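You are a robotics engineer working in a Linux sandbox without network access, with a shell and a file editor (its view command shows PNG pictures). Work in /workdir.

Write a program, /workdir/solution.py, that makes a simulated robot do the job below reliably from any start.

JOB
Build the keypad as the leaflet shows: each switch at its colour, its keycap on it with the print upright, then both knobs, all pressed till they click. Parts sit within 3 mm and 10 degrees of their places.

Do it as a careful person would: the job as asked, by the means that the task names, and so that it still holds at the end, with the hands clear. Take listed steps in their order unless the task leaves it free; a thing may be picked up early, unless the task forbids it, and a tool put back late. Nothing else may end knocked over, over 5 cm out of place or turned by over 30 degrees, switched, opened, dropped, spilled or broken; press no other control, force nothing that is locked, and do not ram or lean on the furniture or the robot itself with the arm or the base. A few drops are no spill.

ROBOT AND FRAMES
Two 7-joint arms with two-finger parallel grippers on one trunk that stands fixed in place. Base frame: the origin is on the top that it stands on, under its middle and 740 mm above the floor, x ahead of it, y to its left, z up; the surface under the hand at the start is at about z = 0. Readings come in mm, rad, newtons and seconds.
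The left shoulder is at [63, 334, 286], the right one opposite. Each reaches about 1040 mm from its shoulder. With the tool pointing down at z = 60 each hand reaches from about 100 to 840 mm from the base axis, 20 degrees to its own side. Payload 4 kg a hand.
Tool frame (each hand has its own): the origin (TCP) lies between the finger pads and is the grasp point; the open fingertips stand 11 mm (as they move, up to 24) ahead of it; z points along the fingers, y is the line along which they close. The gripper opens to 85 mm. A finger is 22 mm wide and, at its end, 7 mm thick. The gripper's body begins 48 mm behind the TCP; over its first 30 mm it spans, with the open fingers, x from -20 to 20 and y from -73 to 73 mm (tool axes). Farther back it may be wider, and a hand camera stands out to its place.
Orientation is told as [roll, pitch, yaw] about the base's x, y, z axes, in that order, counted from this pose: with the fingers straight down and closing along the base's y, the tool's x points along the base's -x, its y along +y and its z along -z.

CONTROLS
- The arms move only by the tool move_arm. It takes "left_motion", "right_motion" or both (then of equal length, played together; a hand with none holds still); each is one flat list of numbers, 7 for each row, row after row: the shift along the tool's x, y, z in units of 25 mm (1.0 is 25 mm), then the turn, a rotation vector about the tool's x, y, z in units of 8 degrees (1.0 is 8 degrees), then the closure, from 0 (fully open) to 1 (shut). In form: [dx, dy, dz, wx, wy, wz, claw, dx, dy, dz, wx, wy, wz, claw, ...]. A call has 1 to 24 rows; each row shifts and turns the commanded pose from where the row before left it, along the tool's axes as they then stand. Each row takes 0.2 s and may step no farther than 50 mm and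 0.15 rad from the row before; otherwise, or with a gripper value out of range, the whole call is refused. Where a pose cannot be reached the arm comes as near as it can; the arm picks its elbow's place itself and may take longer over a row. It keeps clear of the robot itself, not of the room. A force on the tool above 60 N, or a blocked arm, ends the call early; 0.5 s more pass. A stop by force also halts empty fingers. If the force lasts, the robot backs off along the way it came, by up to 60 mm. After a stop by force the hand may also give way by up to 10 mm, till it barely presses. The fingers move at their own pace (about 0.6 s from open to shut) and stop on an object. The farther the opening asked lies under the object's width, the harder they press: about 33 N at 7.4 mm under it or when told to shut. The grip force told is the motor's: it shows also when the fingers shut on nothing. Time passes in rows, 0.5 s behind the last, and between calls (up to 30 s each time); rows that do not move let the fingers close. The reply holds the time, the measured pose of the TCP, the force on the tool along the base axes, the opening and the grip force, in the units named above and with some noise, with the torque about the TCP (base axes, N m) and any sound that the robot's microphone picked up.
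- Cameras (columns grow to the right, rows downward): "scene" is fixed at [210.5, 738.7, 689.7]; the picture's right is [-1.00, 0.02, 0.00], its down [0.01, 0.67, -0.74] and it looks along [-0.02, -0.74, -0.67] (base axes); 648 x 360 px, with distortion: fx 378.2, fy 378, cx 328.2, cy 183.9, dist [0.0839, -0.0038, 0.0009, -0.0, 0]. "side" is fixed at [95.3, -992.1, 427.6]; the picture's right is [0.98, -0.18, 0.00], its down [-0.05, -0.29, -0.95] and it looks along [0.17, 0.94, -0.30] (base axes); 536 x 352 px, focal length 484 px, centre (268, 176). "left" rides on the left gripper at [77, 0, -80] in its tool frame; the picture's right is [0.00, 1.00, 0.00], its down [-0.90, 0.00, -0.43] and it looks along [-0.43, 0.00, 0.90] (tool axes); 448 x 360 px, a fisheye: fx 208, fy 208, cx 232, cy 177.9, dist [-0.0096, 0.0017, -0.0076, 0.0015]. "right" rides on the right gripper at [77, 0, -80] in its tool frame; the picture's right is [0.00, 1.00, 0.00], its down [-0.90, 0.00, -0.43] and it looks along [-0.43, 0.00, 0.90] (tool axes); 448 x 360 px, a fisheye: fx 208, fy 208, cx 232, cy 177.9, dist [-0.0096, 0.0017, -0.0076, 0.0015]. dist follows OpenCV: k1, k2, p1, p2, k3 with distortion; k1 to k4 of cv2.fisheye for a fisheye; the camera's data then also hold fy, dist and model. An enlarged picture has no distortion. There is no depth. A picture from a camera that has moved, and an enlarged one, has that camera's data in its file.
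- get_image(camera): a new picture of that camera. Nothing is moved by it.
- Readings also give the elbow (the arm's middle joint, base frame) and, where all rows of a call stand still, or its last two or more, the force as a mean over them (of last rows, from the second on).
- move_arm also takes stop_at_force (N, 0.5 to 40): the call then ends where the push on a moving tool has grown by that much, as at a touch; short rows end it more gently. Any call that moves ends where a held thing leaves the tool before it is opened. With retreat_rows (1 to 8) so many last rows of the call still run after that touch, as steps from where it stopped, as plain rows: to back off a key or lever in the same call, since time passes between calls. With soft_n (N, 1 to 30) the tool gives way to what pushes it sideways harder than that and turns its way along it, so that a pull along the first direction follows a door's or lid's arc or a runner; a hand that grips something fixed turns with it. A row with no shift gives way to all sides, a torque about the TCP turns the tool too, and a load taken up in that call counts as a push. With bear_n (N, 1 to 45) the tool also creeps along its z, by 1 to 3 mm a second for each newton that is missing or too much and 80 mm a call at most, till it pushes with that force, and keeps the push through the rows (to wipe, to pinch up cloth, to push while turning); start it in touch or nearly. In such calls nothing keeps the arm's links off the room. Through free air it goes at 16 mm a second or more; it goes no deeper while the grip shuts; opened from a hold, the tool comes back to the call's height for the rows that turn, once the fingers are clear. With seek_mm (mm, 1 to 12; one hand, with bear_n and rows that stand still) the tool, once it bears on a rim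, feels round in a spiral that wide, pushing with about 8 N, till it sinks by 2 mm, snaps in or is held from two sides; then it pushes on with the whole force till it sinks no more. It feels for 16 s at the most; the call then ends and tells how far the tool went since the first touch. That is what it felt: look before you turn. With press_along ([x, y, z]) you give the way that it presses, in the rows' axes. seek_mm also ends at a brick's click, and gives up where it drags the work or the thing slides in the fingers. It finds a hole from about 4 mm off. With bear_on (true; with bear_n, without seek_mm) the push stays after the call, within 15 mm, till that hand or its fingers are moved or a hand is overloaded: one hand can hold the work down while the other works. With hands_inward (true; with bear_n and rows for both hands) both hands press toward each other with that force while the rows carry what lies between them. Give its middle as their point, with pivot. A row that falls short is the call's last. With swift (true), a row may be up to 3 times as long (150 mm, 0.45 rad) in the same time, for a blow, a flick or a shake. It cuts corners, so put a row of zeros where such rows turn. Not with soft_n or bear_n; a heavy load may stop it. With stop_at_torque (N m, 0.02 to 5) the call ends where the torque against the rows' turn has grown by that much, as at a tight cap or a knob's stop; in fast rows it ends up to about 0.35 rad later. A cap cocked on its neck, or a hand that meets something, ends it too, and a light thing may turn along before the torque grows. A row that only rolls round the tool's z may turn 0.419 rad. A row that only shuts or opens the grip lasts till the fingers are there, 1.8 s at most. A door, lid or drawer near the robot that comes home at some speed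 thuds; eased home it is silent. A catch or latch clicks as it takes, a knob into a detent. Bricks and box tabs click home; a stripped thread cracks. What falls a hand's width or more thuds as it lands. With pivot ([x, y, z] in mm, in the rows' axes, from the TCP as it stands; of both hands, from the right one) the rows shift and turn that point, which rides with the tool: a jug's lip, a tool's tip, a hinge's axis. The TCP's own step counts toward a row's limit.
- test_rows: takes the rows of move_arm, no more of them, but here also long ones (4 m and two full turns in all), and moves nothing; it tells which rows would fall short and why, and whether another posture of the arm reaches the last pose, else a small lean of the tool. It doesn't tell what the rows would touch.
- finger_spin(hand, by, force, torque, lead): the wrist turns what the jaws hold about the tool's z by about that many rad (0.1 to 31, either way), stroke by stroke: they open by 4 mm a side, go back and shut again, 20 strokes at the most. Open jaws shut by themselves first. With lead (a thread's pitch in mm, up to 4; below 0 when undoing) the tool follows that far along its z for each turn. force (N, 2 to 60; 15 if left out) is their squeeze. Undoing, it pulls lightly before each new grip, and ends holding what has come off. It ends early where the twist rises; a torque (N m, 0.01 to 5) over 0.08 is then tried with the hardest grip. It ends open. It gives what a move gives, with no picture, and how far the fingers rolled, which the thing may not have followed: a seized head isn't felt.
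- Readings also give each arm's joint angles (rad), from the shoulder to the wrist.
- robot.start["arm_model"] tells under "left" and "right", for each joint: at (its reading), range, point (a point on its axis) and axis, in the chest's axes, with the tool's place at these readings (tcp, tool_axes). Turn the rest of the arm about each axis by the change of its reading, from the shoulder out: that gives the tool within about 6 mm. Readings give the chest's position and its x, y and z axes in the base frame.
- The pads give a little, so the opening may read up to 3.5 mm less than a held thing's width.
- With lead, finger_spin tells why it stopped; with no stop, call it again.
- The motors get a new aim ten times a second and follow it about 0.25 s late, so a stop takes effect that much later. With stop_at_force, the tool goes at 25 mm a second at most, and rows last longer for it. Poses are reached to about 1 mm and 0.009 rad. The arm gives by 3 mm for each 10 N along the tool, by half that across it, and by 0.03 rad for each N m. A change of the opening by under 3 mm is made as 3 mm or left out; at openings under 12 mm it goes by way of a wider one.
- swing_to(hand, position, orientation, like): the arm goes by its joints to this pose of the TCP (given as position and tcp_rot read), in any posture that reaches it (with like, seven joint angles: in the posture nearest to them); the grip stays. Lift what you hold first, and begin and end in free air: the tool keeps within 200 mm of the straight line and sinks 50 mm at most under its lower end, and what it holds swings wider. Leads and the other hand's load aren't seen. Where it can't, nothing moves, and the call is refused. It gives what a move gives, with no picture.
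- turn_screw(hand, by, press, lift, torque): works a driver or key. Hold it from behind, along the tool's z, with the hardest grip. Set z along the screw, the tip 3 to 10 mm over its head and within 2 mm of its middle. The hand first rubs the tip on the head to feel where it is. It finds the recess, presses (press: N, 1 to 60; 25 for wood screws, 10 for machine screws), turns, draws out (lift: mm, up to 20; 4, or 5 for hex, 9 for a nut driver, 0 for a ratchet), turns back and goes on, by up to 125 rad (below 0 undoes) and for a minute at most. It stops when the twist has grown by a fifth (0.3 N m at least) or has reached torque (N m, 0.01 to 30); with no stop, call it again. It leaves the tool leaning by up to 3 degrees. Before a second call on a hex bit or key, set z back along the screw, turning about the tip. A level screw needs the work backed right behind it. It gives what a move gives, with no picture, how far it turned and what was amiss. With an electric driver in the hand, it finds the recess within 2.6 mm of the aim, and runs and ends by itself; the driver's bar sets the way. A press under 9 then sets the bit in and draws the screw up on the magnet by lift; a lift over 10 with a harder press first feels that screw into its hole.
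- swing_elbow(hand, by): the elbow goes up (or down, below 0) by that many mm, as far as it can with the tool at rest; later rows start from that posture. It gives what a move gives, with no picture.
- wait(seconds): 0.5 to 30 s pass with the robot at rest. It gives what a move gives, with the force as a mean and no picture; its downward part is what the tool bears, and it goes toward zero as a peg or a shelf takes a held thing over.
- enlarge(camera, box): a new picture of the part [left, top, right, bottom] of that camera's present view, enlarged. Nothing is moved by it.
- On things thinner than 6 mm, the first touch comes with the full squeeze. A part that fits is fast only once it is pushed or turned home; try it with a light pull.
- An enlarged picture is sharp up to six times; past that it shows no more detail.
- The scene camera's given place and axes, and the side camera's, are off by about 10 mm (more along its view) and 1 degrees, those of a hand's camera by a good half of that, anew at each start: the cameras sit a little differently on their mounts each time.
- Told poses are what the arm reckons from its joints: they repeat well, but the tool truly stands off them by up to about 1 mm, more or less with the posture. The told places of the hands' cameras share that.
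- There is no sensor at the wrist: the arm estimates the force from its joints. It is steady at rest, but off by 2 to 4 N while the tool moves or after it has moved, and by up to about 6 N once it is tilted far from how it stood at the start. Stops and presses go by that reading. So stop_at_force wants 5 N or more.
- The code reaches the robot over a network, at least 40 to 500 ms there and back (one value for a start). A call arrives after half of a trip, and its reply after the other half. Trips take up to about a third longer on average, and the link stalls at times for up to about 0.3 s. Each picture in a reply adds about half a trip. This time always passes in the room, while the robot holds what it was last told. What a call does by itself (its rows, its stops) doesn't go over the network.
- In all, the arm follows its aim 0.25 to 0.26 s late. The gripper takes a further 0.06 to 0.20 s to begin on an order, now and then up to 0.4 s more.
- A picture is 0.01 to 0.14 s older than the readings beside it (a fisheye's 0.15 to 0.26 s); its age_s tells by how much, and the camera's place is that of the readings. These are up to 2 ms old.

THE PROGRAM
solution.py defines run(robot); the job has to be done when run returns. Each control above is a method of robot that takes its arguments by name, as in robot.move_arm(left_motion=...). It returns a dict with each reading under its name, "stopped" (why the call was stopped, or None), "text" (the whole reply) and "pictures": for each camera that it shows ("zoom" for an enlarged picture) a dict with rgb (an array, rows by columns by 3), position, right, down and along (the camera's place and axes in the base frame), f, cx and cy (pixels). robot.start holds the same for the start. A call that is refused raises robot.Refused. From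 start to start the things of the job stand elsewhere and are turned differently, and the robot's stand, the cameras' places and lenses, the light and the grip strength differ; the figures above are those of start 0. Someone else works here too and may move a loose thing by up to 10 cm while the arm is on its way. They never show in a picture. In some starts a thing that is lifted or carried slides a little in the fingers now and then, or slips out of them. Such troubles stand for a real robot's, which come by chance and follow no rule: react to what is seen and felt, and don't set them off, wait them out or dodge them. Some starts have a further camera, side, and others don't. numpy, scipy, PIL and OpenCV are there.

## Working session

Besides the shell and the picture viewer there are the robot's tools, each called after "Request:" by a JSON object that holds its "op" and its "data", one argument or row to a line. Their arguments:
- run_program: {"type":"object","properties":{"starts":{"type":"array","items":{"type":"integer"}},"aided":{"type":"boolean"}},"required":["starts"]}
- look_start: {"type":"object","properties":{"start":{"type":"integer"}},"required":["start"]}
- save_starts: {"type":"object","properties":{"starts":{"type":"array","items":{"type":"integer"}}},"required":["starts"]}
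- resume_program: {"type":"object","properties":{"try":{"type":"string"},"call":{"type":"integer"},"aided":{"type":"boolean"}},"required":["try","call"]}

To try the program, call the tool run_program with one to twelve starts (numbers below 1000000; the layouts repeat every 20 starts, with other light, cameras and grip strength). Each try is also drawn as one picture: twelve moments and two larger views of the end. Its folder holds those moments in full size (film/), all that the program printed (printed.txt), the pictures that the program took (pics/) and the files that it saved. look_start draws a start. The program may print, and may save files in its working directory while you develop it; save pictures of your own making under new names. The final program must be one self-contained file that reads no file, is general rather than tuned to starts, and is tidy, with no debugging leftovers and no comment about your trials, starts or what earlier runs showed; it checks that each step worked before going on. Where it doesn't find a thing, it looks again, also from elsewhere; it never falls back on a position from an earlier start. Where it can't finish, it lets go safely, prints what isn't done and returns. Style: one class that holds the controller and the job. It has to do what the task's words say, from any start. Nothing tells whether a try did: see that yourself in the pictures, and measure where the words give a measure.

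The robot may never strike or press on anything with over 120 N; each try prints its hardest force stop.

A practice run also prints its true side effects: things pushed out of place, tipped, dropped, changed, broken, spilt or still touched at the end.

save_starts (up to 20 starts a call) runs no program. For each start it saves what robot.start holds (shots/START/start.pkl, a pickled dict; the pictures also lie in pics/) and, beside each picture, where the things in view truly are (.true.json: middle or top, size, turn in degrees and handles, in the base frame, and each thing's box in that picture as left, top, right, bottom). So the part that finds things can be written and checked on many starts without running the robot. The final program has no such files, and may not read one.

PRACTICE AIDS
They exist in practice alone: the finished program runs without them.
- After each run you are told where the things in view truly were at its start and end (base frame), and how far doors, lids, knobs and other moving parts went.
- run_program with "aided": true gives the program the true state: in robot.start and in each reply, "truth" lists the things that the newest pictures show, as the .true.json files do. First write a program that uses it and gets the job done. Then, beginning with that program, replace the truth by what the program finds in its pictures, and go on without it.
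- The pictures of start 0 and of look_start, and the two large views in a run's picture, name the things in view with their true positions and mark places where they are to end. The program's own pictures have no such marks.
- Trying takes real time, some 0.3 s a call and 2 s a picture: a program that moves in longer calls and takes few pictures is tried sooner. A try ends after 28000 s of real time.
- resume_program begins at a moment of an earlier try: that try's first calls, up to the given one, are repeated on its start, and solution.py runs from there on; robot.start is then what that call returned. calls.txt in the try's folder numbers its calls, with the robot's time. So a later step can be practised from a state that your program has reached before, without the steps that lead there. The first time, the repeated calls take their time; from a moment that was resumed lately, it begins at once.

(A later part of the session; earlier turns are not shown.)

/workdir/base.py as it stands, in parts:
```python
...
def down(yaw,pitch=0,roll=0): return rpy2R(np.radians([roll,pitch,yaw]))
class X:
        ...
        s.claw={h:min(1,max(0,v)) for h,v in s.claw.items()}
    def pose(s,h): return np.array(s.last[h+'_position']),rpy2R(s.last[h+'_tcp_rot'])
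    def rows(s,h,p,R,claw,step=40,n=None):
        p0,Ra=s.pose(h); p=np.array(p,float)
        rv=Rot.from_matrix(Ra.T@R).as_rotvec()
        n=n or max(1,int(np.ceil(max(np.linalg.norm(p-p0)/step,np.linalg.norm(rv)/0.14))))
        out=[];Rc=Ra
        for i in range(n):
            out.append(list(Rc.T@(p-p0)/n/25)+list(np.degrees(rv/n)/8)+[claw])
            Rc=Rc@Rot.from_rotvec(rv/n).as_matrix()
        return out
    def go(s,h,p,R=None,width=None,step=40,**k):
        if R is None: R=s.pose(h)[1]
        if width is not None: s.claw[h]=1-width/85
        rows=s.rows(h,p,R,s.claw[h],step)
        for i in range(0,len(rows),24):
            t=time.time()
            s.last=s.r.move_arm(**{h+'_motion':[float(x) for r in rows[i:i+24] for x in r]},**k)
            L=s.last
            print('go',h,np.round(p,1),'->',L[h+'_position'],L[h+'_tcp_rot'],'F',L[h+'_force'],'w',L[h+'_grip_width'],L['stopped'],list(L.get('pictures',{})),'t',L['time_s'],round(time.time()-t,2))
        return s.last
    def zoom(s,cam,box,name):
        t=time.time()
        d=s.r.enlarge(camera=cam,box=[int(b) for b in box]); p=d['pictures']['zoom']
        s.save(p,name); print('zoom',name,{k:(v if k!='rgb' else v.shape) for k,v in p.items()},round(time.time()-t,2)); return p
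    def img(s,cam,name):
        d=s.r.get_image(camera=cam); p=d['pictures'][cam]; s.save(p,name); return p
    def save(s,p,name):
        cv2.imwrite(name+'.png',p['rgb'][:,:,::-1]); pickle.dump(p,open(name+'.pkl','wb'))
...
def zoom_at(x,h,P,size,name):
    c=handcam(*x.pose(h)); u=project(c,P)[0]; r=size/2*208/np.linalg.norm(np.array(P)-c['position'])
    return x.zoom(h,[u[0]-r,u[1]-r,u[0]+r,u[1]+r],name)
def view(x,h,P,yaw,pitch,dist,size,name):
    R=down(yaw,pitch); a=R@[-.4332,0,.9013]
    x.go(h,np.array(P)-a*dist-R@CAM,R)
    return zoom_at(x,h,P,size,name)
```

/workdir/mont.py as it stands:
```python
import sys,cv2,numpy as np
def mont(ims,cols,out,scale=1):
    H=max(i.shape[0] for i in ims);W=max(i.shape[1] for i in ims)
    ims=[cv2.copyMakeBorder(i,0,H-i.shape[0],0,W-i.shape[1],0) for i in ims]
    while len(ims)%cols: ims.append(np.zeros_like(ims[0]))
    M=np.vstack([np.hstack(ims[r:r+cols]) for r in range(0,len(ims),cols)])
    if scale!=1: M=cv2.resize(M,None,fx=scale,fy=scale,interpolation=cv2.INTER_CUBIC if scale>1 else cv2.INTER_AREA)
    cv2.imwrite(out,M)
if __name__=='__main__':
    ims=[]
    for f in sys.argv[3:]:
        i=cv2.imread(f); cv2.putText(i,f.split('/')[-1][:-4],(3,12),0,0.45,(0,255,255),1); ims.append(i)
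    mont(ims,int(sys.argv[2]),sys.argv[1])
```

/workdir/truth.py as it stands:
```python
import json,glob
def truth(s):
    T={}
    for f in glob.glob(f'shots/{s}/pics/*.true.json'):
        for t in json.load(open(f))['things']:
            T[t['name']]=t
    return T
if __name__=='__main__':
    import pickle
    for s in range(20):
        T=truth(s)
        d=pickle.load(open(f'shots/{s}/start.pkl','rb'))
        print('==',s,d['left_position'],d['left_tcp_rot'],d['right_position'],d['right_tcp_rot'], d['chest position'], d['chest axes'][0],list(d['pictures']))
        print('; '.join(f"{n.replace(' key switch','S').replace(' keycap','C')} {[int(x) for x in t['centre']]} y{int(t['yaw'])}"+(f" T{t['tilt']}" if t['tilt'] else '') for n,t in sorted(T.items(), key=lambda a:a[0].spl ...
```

View /workdir/v/a.png

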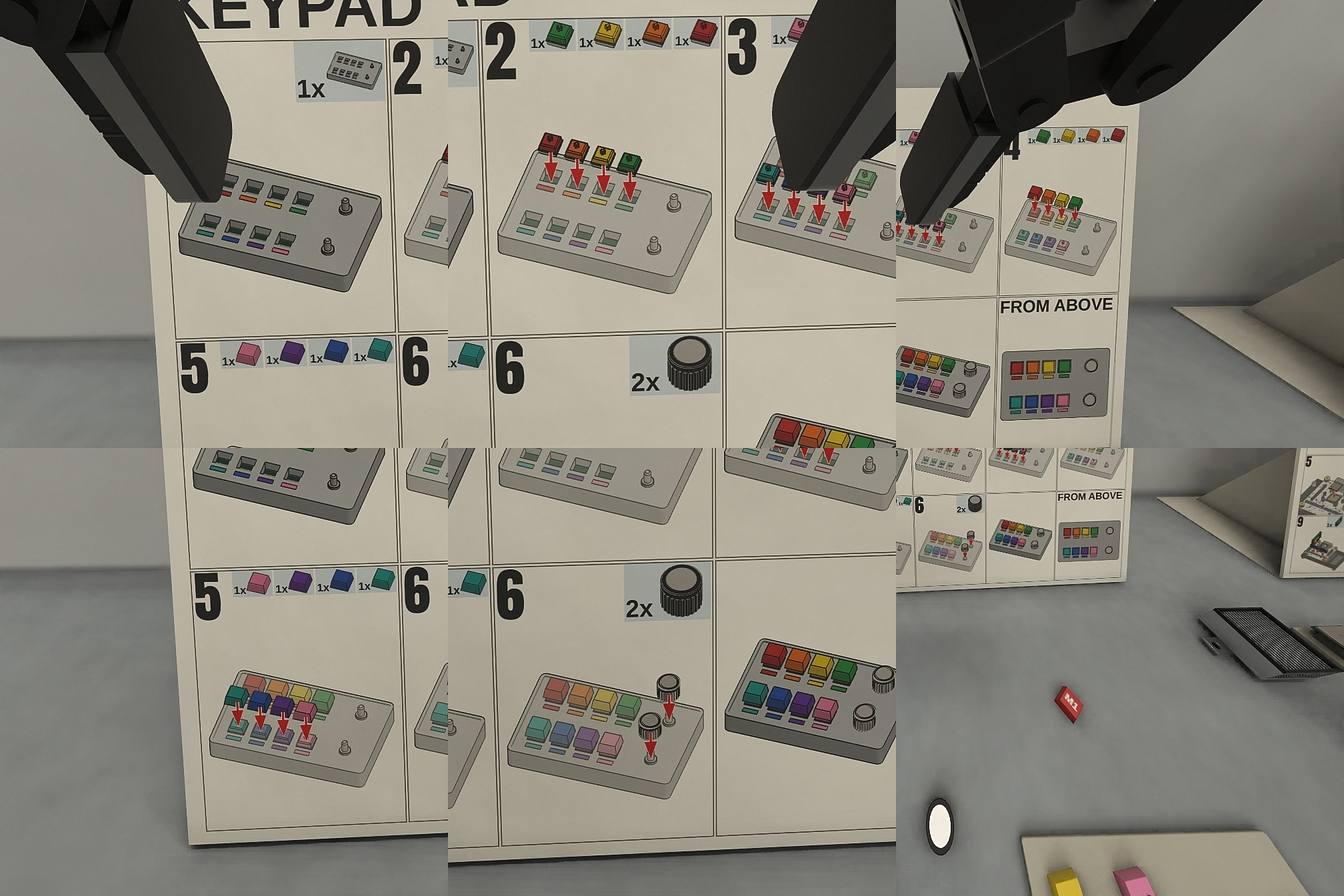

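View /workdir/v/b.png

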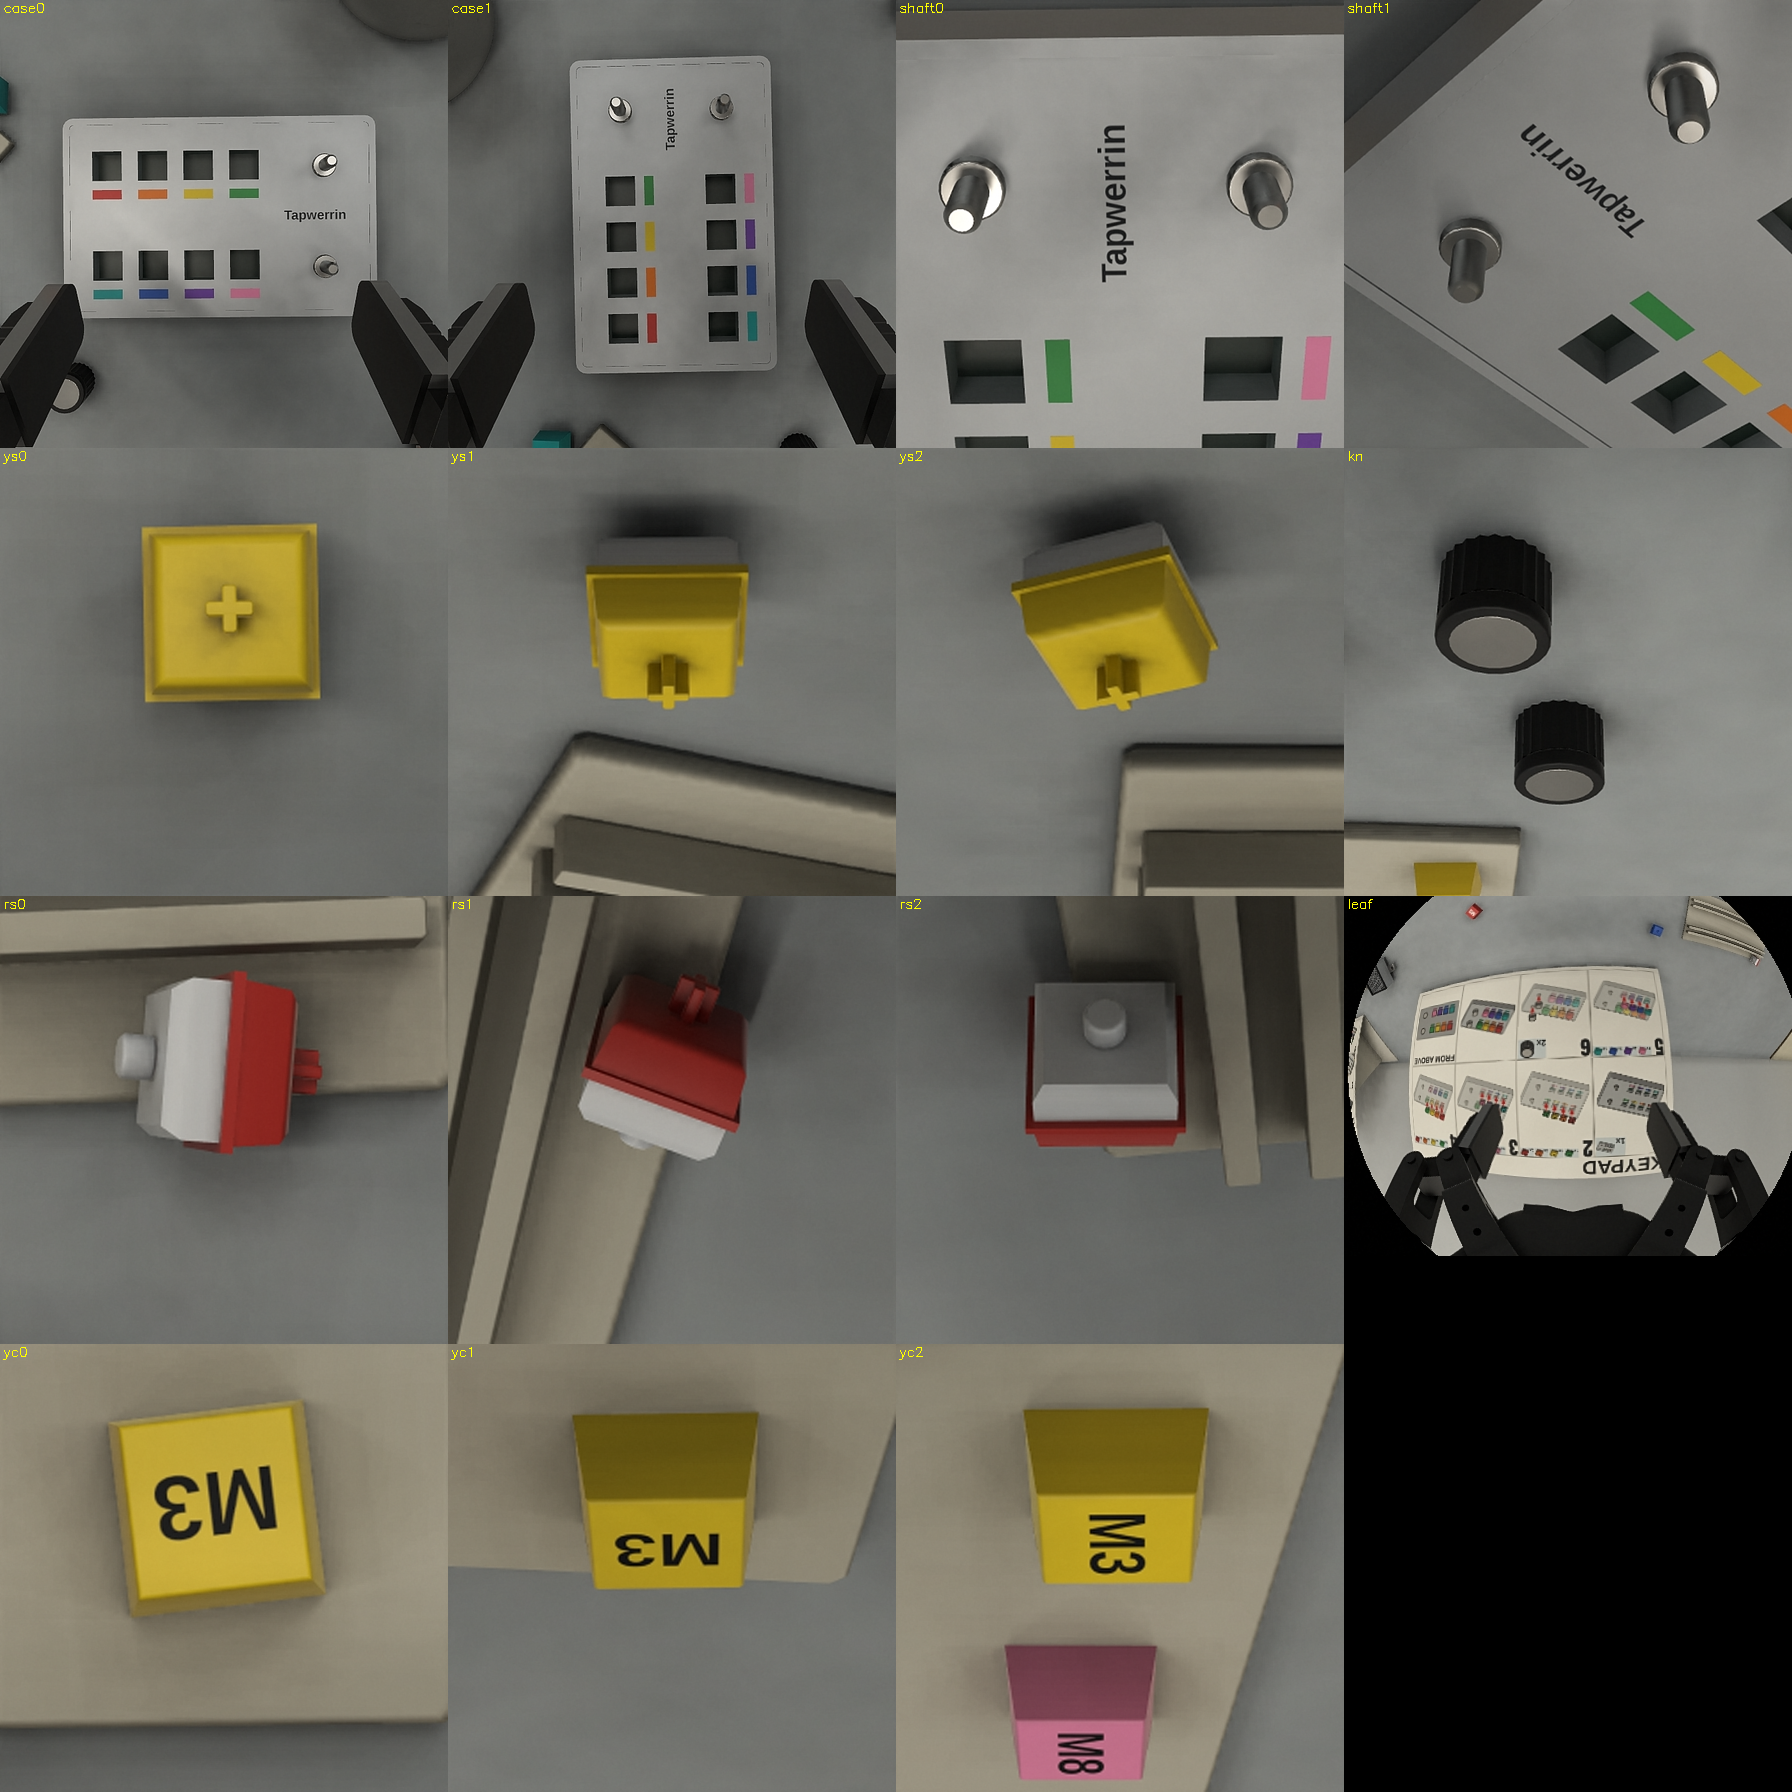

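```bash
cd /workdir
cat base.py > solution.py; cat >> solution.py <<'E'
def run(robot):
    x=X(robot)
    x.go('left',[330,60,80],down(0))
    def mv(rows,**k):
        x.last=L=robot.move_arm(left_motion=[float(v) for r in rows for v in r],**k)
        print(rows[0][:3],len(rows),L['left_position'],L['left_tcp_rot'],L['left_force'],L['left_grip_width'],L['time_s'],L['stopped'])
    Z=[0]*7
    for i in range(3): mv([Z])
    for i in range(5): mv([[0.3/25,0,0,0,0,0,0]])
    for i in range(5): mv([[-0.3/25,0,0,0,0,0,0]])
    for i in range(4): mv([[0,1/25,0,0,0,0,0]])
    for i in range(4): mv([[0,-1/25,0,0,0,0,0]])
    for i in range(3):
        mv([[0,0,10/25,0,0,0,0]]); mv([[0,0,-10/25,0,0,0,0]])
    for i in range(2):
        mv([[0,0,2/25,0,0,0,0]]*5); mv([[0,0,-2/25,0,0,0,0]]*5)
    for i in range(2):
        mv([[1,1,0,0,0,0,0]]*3); mv([[-1,-1,0,0,0,0,0]]*3); mv([Z])
    d=robot.wait(seconds=1); print(d['left_position'])
    for w in (40,24,16,0):
        mv([[0,0,0,0,0,0,1-w/85]])
        x.zoom('left',[172,150,292,270],'f%d'%w)
        x.zoom('side',[0,0,536,352],'s%d'%w)
    print(x.last['text'])
    # table touch
    x.go('left',[330,60,40],down(0))
    mv([[0,0,2/25,0,0,0,1]]*12,stop_at_force=6)
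    print(x.last['text'])
    d=robot.wait(seconds=1); print(d['left_position'],d['left_force'])
    x.claw['left']=1
    for w in (16,24,40):
        x.go('left',[330,60,40],down(0),width=w)
        x.go('left',[330,60,30],down(0),width=w)
        mv([[0,0,1/25,0,0,0,1-w/85]]*16,stop_at_force=6)
        d=robot.wait(seconds=1); print(d['left_position'],d['left_force'],d['left_grip_width'])
    x.go('left',[330,60,100],down(0),width=30)
    for p,R in (([96,246,30],down(20)),([96,246,30],down(110,35)),([400,0,30],down(170)),([400,0,30],down(-170)),([900,0,30],down(0)),([60,-300,100],down(0)),([0,0,60],down(0))):
        rows=x.rows('left',p,R,0.5,n=4)
        t=time.time()
        d=robot.test_rows(left_motion=[float(v) for r in rows for v in r])
        print(p,{k:v for k,v in d.items() if k not in('truth',)},time.time()-t)
E
```

```text
(no output)
```

Request:
{"op": "run_program", "data": {
  "starts": [0]
}}

```text
start 0: the program ran to its end; ended at 75 s after 74 calls; force stops 0; side effects: none; picture: runs/004_start0/film.png
truly, at the start (base frame, mm): keypad case middle [179.0, 17.0, 18.0], turned 132.0 degrees; red key switch middle [409.0, 281.0, 12.0], turned -5.0 degrees; red keycap middle [369.0, -166.0, 5.0], turned -146.0 degrees; orange key switch middle [200.0, 183.0, 9.0], turned -46.0 degrees; orange keycap middle [162.0, -178.0, 5.0], turned -53.0 degrees; yellow key switch middle [297.0, 121.0, 9.0], turned -67.0 degrees; yellow keycap middle [287.0, -114.0, 11.0], turned -84.0 degrees; green key switch middle [96.0, 246.0, 9.0], turned 20.0 degrees; green keycap middle [270.0, -250.0, 11.0], turned -154.0 degrees; teal key switch middle [295.0, 171.0, 9.0], turned -23.0 degrees; teal keycap middle [212.0, -118.0,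 8.0], turned 46.0 degrees; blue key switch middle [408.0, 82.0, 9.0], turned 167.0 degrees; blue keycap middle [175.0, -294.0, 5.0], turned 145.0 degrees; purple key switch middle [175.0, 232.0, 9.0], turned -37.0 degrees; purple keycap middle [243.0, -202.0, 11.0], turned -2.0 degrees; pink key switch middle [383.0, 378.0, 9.0], turned 23.0 degrees
truly, at the end (base frame, mm): keypad case middle [179.0, 17.0, 18.0], turned 132.0 degrees; red key switch middle [409.0, 281.0, 12.0], turned -5.0 degrees; red keycap middle [369.0, -166.0, 5.0], turned -146.0 degrees; orange key switch middle [200.0, 183.0, 9.0], turned -46.0 degrees; orange keycap middle [162.0, -178.0, 5.0], turned -53.0 degrees; yellow key switch middle [297.0, 121.0, 9.0], turned -67.0 degrees; yellow keycap middle [287.0, -114.0, 11.0], turned -84.0 degrees; green key switch middle [96.0, 246.0, 9.0], turned 20.0 degrees; green keycap middle [270.0, -250.0, 11.0], turned -154.0 degrees; teal key switch middle [295.0, 171.0, 9.0], turned -23.0 degrees; teal keycap middle [212.0, -118.0, 8.0], turned 46.0 degrees; blue key switch middle [408.0, 82.0, 9.0], turned 167.0 degrees; blue keycap middle [175.0, -294.0, 5.0], turned 145.0 degrees; purple key switch middle [175.0, 232.0, 9.0], turned -37.0 degrees; purple keycap middle [243.0, -202.0, 11.0], turned -2.0 degrees; pink key switch middle [383.0, 378.0, 9.0], turned 23.0 degrees
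base axes)', 'left hand would fall short': 'row 3, 4 (row 3: joint 4 at its end (1 is at the shoulder); short by 66.0 mm and 0.087 rad; no clear posture reaches the last pose from here; it does with the tool turned by [0.489, 0.175, 0.0] rad about the base axes)', 'pictures': {}} 0.22148680686950684
[96, 246, 30] {'stopped': None, 'text': 'left hand would fall short: row 2, 3, 4 (row 2: joint 4 at its end (1 is at the shoulder); short by 29.0 mm and 0.192 rad; no clear posture reaches the last pose from here)', 'left hand would fall short': 'row 2, 3, 4 (row 2: joint 4 at its end (1 is at the shoulder); short by 29.0 mm and 0.192 rad; no clear posture reaches the last pose from here)', 'pictures': {}} 0.23137593269348145
[400, 0, 30] {'stopped': None, 'text': 'every row is in reach', 'every row is in reach': '', 'pictures': {}} 0.12485289573669434
[400, 0, 30] {'stopped': None, 'text': 'left hand would fall short: row 3, 4 (row 3: joint 7 at its end (1 is at the shoulder); short by 15.0 mm and 0.384 rad; another posture of the arm reaches the last pose)', 'left hand would fall short': 'row 3, 4 (row 3: joint 7 at its end (1 is at the shoulder); short by 15.0 mm and 0.384 rad; another posture of the arm reaches the last pose)', 'pictures': {}} 0.2850341796875
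[900, 0, 30] {'stopped': None, 'text': 'left hand would fall short: row 3, 4 (row 3: joint 4 at its end (1 is at the shoulder); short by 36.0 mm and 0.0 rad; no clear posture reaches the last pose from here)', 'left hand would fall short': 'row 3, 4 (row 3: joint 4 at its end (1 is at the shoulder); short by 36.0 mm and 0.0 rad; no clear posture reaches the last pose from here)', 'pictures': {}} 0.29076433181762695
[60, -300, 100] {'stopped': None, 'text': 'left hand would fall short: row 4 (row 4: the arm would meet the other arm; short by 97.0 mm and 0.0 rad; no clear posture reaches the last pose from here)', 'left hand would fall short': 'row 4 (row 4: the arm would meet the other arm; short by 97.0 mm and 0.0 rad; no clear posture reaches the last pose from here)', 'pictures': {}} 0.2639925479888916
[0, 0, 60] {'stopped': None, 'text': "left hand would fall short: row 3, 4 (row 3: the arm would meet the robot's body; short by 14.0 mm and 0.0 rad; no clear posture reaches the last pose from here)", 'left hand would fall short': "row 3, 4 (row 3: the arm would meet the robot's body; short by 14.0 mm and 0.0 rad; no clear posture reaches the last pose from here)", 'pictures': {}} 0.25790834426879883
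```

```bash
cd /workdir; D=$(ls -d runs/* | tail -1); grep -v '^zoom\|^right\|^chest' $D/printed.txt; python3 mont.py v/b.png 4 $D/{f40,f24,f16,f0,s40,s0}.png
```

```text
go left [330  60  80] -> [329.2, 60.4, 79.9] [0.002, -0.002, 0.0] F [-0.9, -2.1, 0.1] w 85.1 None [] t 2.0 0.97
[0, 0, 0] 1 [329.5, 59.9, 80.4] [0.002, -0.002, 0.0] [-0.9, -1.9, 0.2] 85.1 2.8 None
[0, 0, 0] 1 [329.5, 60.0, 80.3] [0.002, -0.002, 0.0] [-0.9, -1.9, 0.1] 85.1 3.7 None
[0, 0, 0] 1 [329.5, 60.0, 80.3] [0.002, -0.002, 0.0] [-0.9, -1.9, 0.1] 85.1 4.6 None
[0.012, 0, 0] 1 [329.7, 59.7, 79.1] [0.002, -0.002, 0.0] [-1.2, -1.5, -0.1] 85.1 5.5 None
[0.012, 0, 0] 1 [329.7, 59.7, 79.2] [0.002, -0.002, 0.002] [-1.2, -1.5, -0.1] 85.1 6.3 None
[0.012, 0, 0] 1 [329.7, 59.7, 79.2] [0.002, -0.002, 0.0] [-1.1, -1.4, -0.1] 85.1 7.2 None
[0.012, 0, 0] 1 [328.4, 59.9, 79.0] [0.002, -0.002, 0.0] [-1.1, -0.7, -1.0] 85.1 8.1 None
[0.012, 0, 0] 1 [328.5, 59.9, 79.1] [0.002, -0.002, 0.0] [-1.1, -0.7, -1.0] 85.1 9.0 None
[-0.012, 0, 0] 1 [328.5, 59.9, 79.0] [0.002, -0.002, 0.0] [-1.2, -0.7, -1.0] 85.1 9.8 None
[-0.012, 0, 0] 1 [328.5, 59.9, 79.0] [0.002, -0.002, 0.002] [-1.2, -0.8, -1.0] 85.1 10.7 None
[-0.012, 0, 0] 1 [329.4, 60.0, 79.1] [0.002, -0.002, 0.002] [-0.2, -0.8, -1.7] 85.1 11.6 None
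[-0.012, 0, 0] 1 [329.3, 60.0, 79.1] [0.002, -0.002, 0.0] [-0.2, -0.8, -1.6] 85.1 12.5 None
[-0.012, 0, 0] 1 [329.4, 60.0, 79.1] [0.002, -0.002, 0.0] [-0.2, -0.9, -1.7] 85.1 13.3 None
[0, 0.04, 0] 1 [329.6, 61.1, 79.2] [0.002, -0.002, 0.002] [-1.3, -0.6, -2.6] 85.1 14.2 None
[0, 0.04, 0] 1 [329.7, 61.9, 79.1] [0.002, -0.002, 0.002] [-0.5, -1.0, -1.7] 85.1 15.1 None
[0, 0.04, 0] 1 [329.7, 62.9, 79.1] [0.002, -0.002, 0.0] [-0.8, -1.2, -1.3] 85.1 15.9 None
[0, 0.04, 0] 1 [329.8, 63.9, 79.1] [0.002, -0.002, 0.002] [-0.5, -0.4, -1.3] 85.1 16.8 None
[0, -0.04, 0] 1 [329.7, 62.8, 79.3] [0.002, -0.002, 0.0] [-0.5, -0.7, -0.2] 85.1 17.7 None
[0, -0.04, 0] 1 [329.4, 61.9, 79.1] [0.002, -0.002, 0.0] [-0.7, -1.9, 0.1] 85.1 18.6 None
[0, -0.04, 0] 1 [329.4, 61.0, 80.0] [0.002, -0.002, 0.0] [-1.5, -1.4, 0.4] 85.1 19.4 None
[0, -0.04, 0] 1 [329.4, 59.5, 80.0] [0.002, -0.002, 0.0] [-1.4, -1.6, 0.3] 85.1 20.3 None
[0, 0, 0.4] 1 [329.6, 59.8, 69.2] [0.002, -0.002, 0.002] [-0.5, -0.2, -1.4] 85.1 21.2 None
[0, 0, -0.4] 1 [330.1, 59.9, 79.5] [0.0, -0.002, 0.0] [-0.5, -0.7, -1.2] 85.1 22.0 None
[0, 0, 0.4] 1 [329.7, 59.8, 69.3] [0.002, -0.002, 0.0] [-0.7, -0.9, -1.4] 85.1 22.9 None
[0, 0, -0.4] 1 [329.5, 60.3, 79.8] [0.002, -0.002, 0.0] [-0.9, -1.4, -0.8] 85.1 23.8 None
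[0, 0, 0.4] 1 [330.3, 59.9, 69.3] [0.002, -0.002, 0.0] [-1.5, -1.3, -0.8] 85.1 24.6 None
[0, 0, -0.4] 1 [329.5, 60.3, 79.7] [0.0, -0.002, 0.002] [-1.2, -1.4, -0.7] 85.1 25.5 None
[0, 0, 0.08] 5 [330.0, 59.8, 69.4] [0.002, -0.002, 0.0] [-2.3, 0.2, -1.2] 85.1 27.2 None
[0, 0, -0.08] 5 [330.1, 60.1, 79.9] [0.0, -0.002, 0.002] [-0.4, -0.2, -0.8] 85.1 28.9 None
[0, 0, 0.08] 5 [329.7, 59.9, 68.8] [0.002, -0.002, 0.0] [-1.2, -1.1, 0.6] 85.1 30.5 None
[0, 0, -0.08] 5 [329.4, 60.3, 79.5] [0.002, -0.002, 0.002] [-1.5, -1.0, -0.9] 85.1 32.2 None
[1, 1, 0] 3 [255.0, 135.4, 79.3] [-0.002, -0.005, 0.001] [-1.2, -0.9, -1.5] 85.1 33.5 None
[-1, -1, 0] 3 [329.5, 59.7, 79.4] [0.003, 0.002, 0.0] [-2.5, 0.0, -0.1] 85.1 34.8 None
[0, 0, 0] 1 [329.3, 60.2, 79.7] [0.002, -0.002, 0.0] [-1.7, 0.2, -0.4] 85.1 35.6 None
[1, 1, 0] 3 [254.2, 135.3, 79.6] [-0.002, -0.005, 0.0] [-1.5, -0.3, -0.3] 85.1 36.9 None
[-1, -1, 0] 3 [329.9, 60.2, 79.4] [0.003, 0.001, 0.0] [-0.8, 0.2, -0.1] 85.1 38.2 None
[0, 0, 0] 1 [330.1, 60.0, 79.6] [0.002, -0.002, 0.0] [-0.7, -1.0, -0.5] 85.1 39.1 None
[330.1, 60.0, 79.6]
[0, 0, 0] 1 [330.1, 60.0, 79.6] [0.002, -0.002, 0.0] [-0.7, -1.0, -0.6] 40.1 42.0 None
[0, 0, 0] 1 [330.1, 60.0, 79.5] [0.002, -0.002, 0.0] [-0.7, -1.0, -0.6] 23.9 43.6 None
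[0, 0, 0] 1 [330.1, 60.0, 79.5] [0.002, -0.002, 0.0] [-0.6, -1.0, -0.5] 16.0 45.3 None
[0, 0, 0] 1 [330.1, 60.0, 79.5] [0.002, -0.002, 0.0] [-0.7, -1.0, -0.5] 0.0 47.0 None
time_s: 47.0
left_position: [330.1, 60.0, 79.5]
left_tcp_rot: [0.002, -0.002, 0.0]
left_force: [-0.7, -1.0, -0.5]
left_mean force: [-0.72, -1.04, -0.58]
left_wrist_torque: [0.12, -0.12, -0.13]
left_grip_width: 0.0
left_grip_force: 26.6
left_joint angles: [0.574, 0.543, -0.288, 2.032, 0.265, 0.602, 2.098]
left_elbow: [243.8, 217.9, 647.0]
left joints allow a turn about the tool's z of: [1.745, -6.283]
go left [330  60  40] -> [329.2, 59.7, 39.6] [-0.005, -0.002, 0.0] F [0.2, 0.2, -0.3] w 85.1 None [] t 48.9 0.75
[0, 0, 0.08] 12 [329.9, 59.6, 24.2] [-0.005, 0.004, 0.0] [-1.1, 0.8, 0.5] 0.0 51.7 stopped in row 11 (left hand): the force on the tool changed by as much as was asked; the commanded pose now lies on the row's line, as far along as the tool got
time_s: 51.7
left_position: [329.9, 59.6, 24.2]
left_tcp_rot: [-0.005, 0.004, 0.0]
left_force: [-1.1, 0.8, 0.5]
left_wrist_torque: [-0.07, -0.12, -0.27]
left_grip_width: 0.0
left_grip_force: 26.6
left_joint angles: [0.623, 0.665, -0.215, 2.07, 0.302, 0.433, 2.073]
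left_elbow: [273.0, 183.1, 618.2]
left joints allow a turn about the tool's z of: [1.745, -6.283]
stopped in row 11 (left hand): the force on the tool changed by as much as was asked; the commanded pose now lies on the row's line, as far along as the tool got
[330.0, 59.6, 24.2] [-1.0, 0.8, 0.1]
go left [330  60  40] -> [329.5, 59.7, 40.0] [0.003, -0.005, 0.0] F [-1.4, -0.6, -0.7] w 16.0 None [] t 54.8 0.68
go left [330  60  30] -> [329.8, 60.6, 29.9] [0.003, 0.003, 0.0] F [-0.9, -0.5, -1.2] w 16.0 None [] t 55.6 0.6
[0, 0, 0.04] 16 [330.0, 60.1, 24.4] [0.002, 0.003, 0.0] [-1.5, -0.8, 0.5] 16.0 58.2 stopped in row 9 (left hand): the force on the tool changed by as much as was asked; the commanded pose now lies on the row's line, as far along as the tool got
[330.0, 60.1, 24.4] [-1.3, -0.9, 0.2] 16.0
go left [330  60  40] -> [330.1, 60.5, 40.2] [0.0, 0.0, -0.002] F [-1.3, -0.6, -1.4] w 23.9 None [] t 61.2 0.82
go left [330  60  30] -> [330.3, 60.4, 29.5] [0.0, 0.001, 0.0] F [-0.2, -1.5, -0.3] w 23.9 None [] t 62.1 0.42
[0, 0, 0.04] 16 [330.3, 59.2, 24.2] [0.0, 0.0, -0.002] [-2.0, -1.4, 0.3] 23.9 64.5 stopped in row 9 (left hand): the force on the tool changed by as much as was asked; the commanded pose now lies on the row's line, as far along as the tool got
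[330.3, 59.2, 24.2] [-1.7, -1.4, 0.2] 23.9
go left [330  60  40] -> [329.7, 60.4, 40.2] [0.0, 0.0, -0.002] F [-1.8, -1.7, -1.3] w 40.1 None [] t 67.5 0.84
go left [330  60  30] -> [330.0, 60.1, 29.5] [0.0, 0.002, 0.009] F [-1.8, -2.3, -0.9] w 40.1 None [] t 68.4 0.45
[0, 0, 0.04] 16 [330.5, 60.2, 22.7] [0.0, 0.0, 0.009] [-1.8, -1.1, 1.3] 40.1 71.1 stopped in row 10 (left hand): the force on the tool changed by as much as was asked; the commanded pose now lies on the row's line, as far along as the tool got
[330.6, 60.1, 22.7] [-1.6, -1.1, 1.0] 40.1
go left [330  60 100] -> [329.5, 59.9, 99.8] [-0.002, -0.002, 0.0] F [-1.1, -1.5, -0.5] w 30.0 None [] t 73.8 0.79
[96, 246, 30] {'stopped': None, 'text': 'left hand would fall short: row 3, 4 (row 3: joint 4 at its end (1 is at the shoulder); short by 66.0 mm and 0.087 rad; no clear posture reaches the last pose from here; it does with the tool turned by [0.489, 0.175, 0.0] rad about the base axes)', 'left hand would fall short': 'row 3, 4 (row 3: joint 4 at its end (1 is at the shoulder); short by 66.0 mm and 0.087 rad; no clear posture reaches the last pose from here; it does with the tool turned by [0.489, 0.175, 0.0] rad about the base axes)', 'pictures': {}} 0.22148680686950684
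[96, 246, 30] {'stopped': None, 'text': 'left hand would fall short: row 2, 3, 4 (row 2: joint 4 at its end (1 is at the shoulder); short by 29.0 mm and 0.192 rad; no clear posture reaches the last pose from here)', 'left hand would fall short': 'row 2, 3, 4 (row 2: joint 4 at its end (1 is at the shoulder); short by 29.0 mm and 0.192 rad; no clear posture reaches the last pose from here)', 'pictures': {}} 0.23137593269348145
[400, 0, 30] {'stopped': None, 'text': 'every row is in reach', 'every row is in reach': '', 'pictures': {}} 0.12485289573669434
[400, 0, 30] {'stopped': None, 'text': 'left hand would fall short: row 3, 4 (row 3: joint 7 at its end (1 is at the shoulder); short by 15.0 mm and 0.384 rad; another posture of the arm reaches the last pose)', 'left hand would fall short': 'row 3, 4 (row 3: joint 7 at its end (1 is at the shoulder); short by 15.0 mm and 0.384 rad; another posture of the arm reaches the last pose)', 'pictures': {}} 0.2850341796875
[900, 0, 30] {'stopped': None, 'text': 'left hand would fall short: row 3, 4 (row 3: joint 4 at its end (1 is at the shoulder); short by 36.0 mm and 0.0 rad; no clear posture reaches the last pose from here)', 'left hand would fall short': 'row 3, 4 (row 3: joint 4 at its end (1 is at the shoulder); short by 36.0 mm and 0.0 rad; no clear posture reaches the last pose from here)', 'pictures': {}} 0.29076433181762695
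[60, -300, 100] {'stopped': None, 'text': 'left hand would fall short: row 4 (row 4: the arm would meet the other arm; short by 97.0 mm and 0.0 rad; no clear posture reaches the last pose from here)', 'left hand would fall short': 'row 4 (row 4: the arm would meet the other arm; short by 97.0 mm and 0.0 rad; no clear posture reaches the last pose from here)', 'pictures': {}} 0.2639925479888916
[0, 0, 60] {'stopped': None, 'text': "left hand would fall short: row 3, 4 (row 3: the arm would meet the robot's body; short by 14.0 mm and 0.0 rad; no clear posture reaches the last pose from here)", 'left hand would fall short': "row 3, 4 (row 3: the arm would meet the robot's body; short by 14.0 mm and 0.0 rad; no clear posture reaches the last pose from here)", 'pictures': {}} 0.25790834426879883
```

View /workdir/v/b.png

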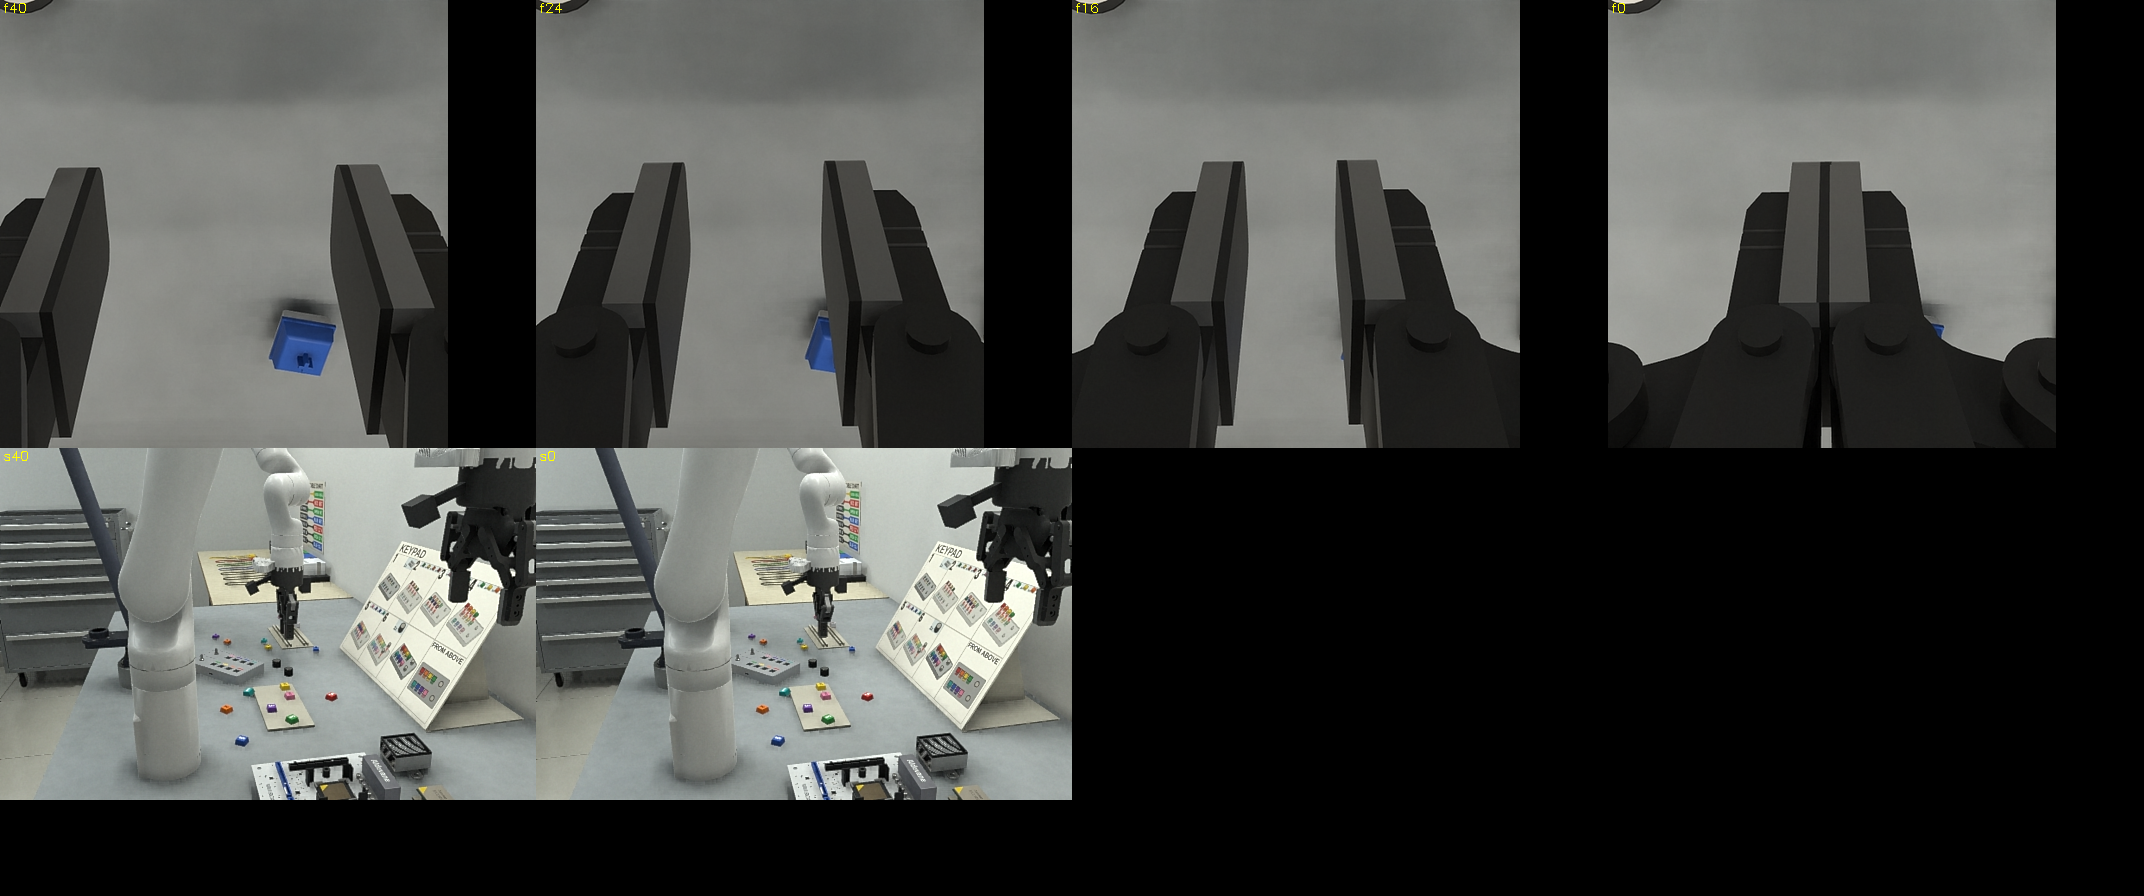

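```bash
cd /workdir
python3 - <<'E'
s=open('base.py').read()
s=s.replace("""d=s.r.enlarge(camera=cam,box=[int(b) for b in box]); p=d['pictures']['zoom']
        s.save(p,name); print('zoom',name,{k:(v if k!='rgb' else v.shape) for k,v in p.items()},round(time.time()-t,2)); return p""","""d=s.r.enlarge(camera=cam,box=[int(b) for b in box]); p=d['pictures']['zoom']
        p['reply']={k:v for k,v in d.items() if k!='pictures'}; p['last']={k:v for k,v in s.last.items() if k!='pictures'}; p['hand']=cam
        s.save(p,name); return p""")
s=s.replace("p=d['pictures'][cam]; s.save","p=d['pictures'][cam]; p['last']={k:v for k,v in s.last.items() if k!='pictures'}; p['hand']=cam; s.save")
s=s.replace("rows=s.rows(h,p,R,s.claw[h],step)\n","rows=s.rows(h,p,R,s.claw[h],step)+[[0]*6+[s.claw[h]]]*2\n        s.cmd[h]=(np.array(p,float),R)\n")
s=s.replace("p0,Ra=s.pose(h); p=np.array(p,float)","p0,Ra=s.cmd[h]; p=np.array(p,float)")
s=s.replace("    def pose(s,h)","        s.cmd={h:s.pose(h) for h in('left','right')}\n    def pose(s,h)")
s=s.replace("if R is None: R=s.pose(h)[1]","if R is None: R=s.cmd[h][1]")
s=s.replace("""print('go',h,np.round(p,1),'->',L[h+'_position'],L[h+'_tcp_rot'],'F',L[h+'_force'],'w',L[h+'_grip_width'],L['stopped'],list(L.get('pictures',{})),'t',L['time_s'],round(time.time()-t,2))""","""if L['stopped'] or np.linalg.norm(np.array(L[h+'_position'])-p)>3 and i+24>=len(rows): print('go',h,np.round(p,1),'->',L[h+'_position'],L[h+'_tcp_rot'],'F',L[h+'_force'],'w',L[h+'_grip_width'],L['stopped'])
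            if L['stopped']: s.cmd[h]=s.pose(h); break""")
open('base.py','w').write(s)
E
cat base.py > solution.py; cat >> solution.py <<'E'
def run(robot):
    x=X(robot)
    T={t['name']:t for t in robot.start['truth']}
    c=np.array(T['keypad case']['centre'][:2]+[22.])
    x.go('right',[350,-450,330]); 
    for h in ('left','right'):
        if h=='right': x.go('left',[330,200,300],down(0)); x.go('left',[330,480,330],down(0))
        x.go(h,[c[0]+30,c[1],260],down(0))
        k=0
        for yaw,pitch,dist in ((0,25,200),(0,0,200),(0,-15,200),(-60,0,200),(-60,25,170),(-90,10,230),(0,10,300),(60,0,200),(60,25,170),(90,10,230)):
            view(x,h,c,yaw,pitch,dist,170,f'{h}_c{k}'); k+=1
        x.go(h,[c[0]+50,c[1],200],down(0))
        x.go(h,[c[0]+80,c[1]-70,120],down(0))
        for w in (85,60,40,28,16):
            x.go(h,x.cmd[h][0],width=w)
            R=x.pose(h)[1]
            for sg in (-1,1):
                zoom_at(x,h,x.pose(h)[0]+R@[0,sg*(w/2+3),0],55,f'{h}_f{w}_{sg}')
        x.go(h,x.cmd[h][0],width=85)
        if h=='left':
            for name in ('yellow key switch','blue keycap','teal key switch'):
                if name not in T: continue
                t=T[name]; y0=(t['yaw']+45)%90-45
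                x.go(h,[t['centre'][0],t['centre'][1],200],down(0))
                for k,(dy,pitch,dist) in enumerate(((0,25,150),(0,-30,170),(-45,-10,160),(-90,-25,170),(45,0,160))):
                    view(x,h,t['centre'],y0+dy,pitch,dist,45,name.split()[0]+name.split()[-1]+str(k))
                x.go(h,[t['centre'][0],t['centre'][1],200],down(0))
        x.go(h,[c[0]+80,c[1],300],down(0))
E
```

```text
(no output)
```

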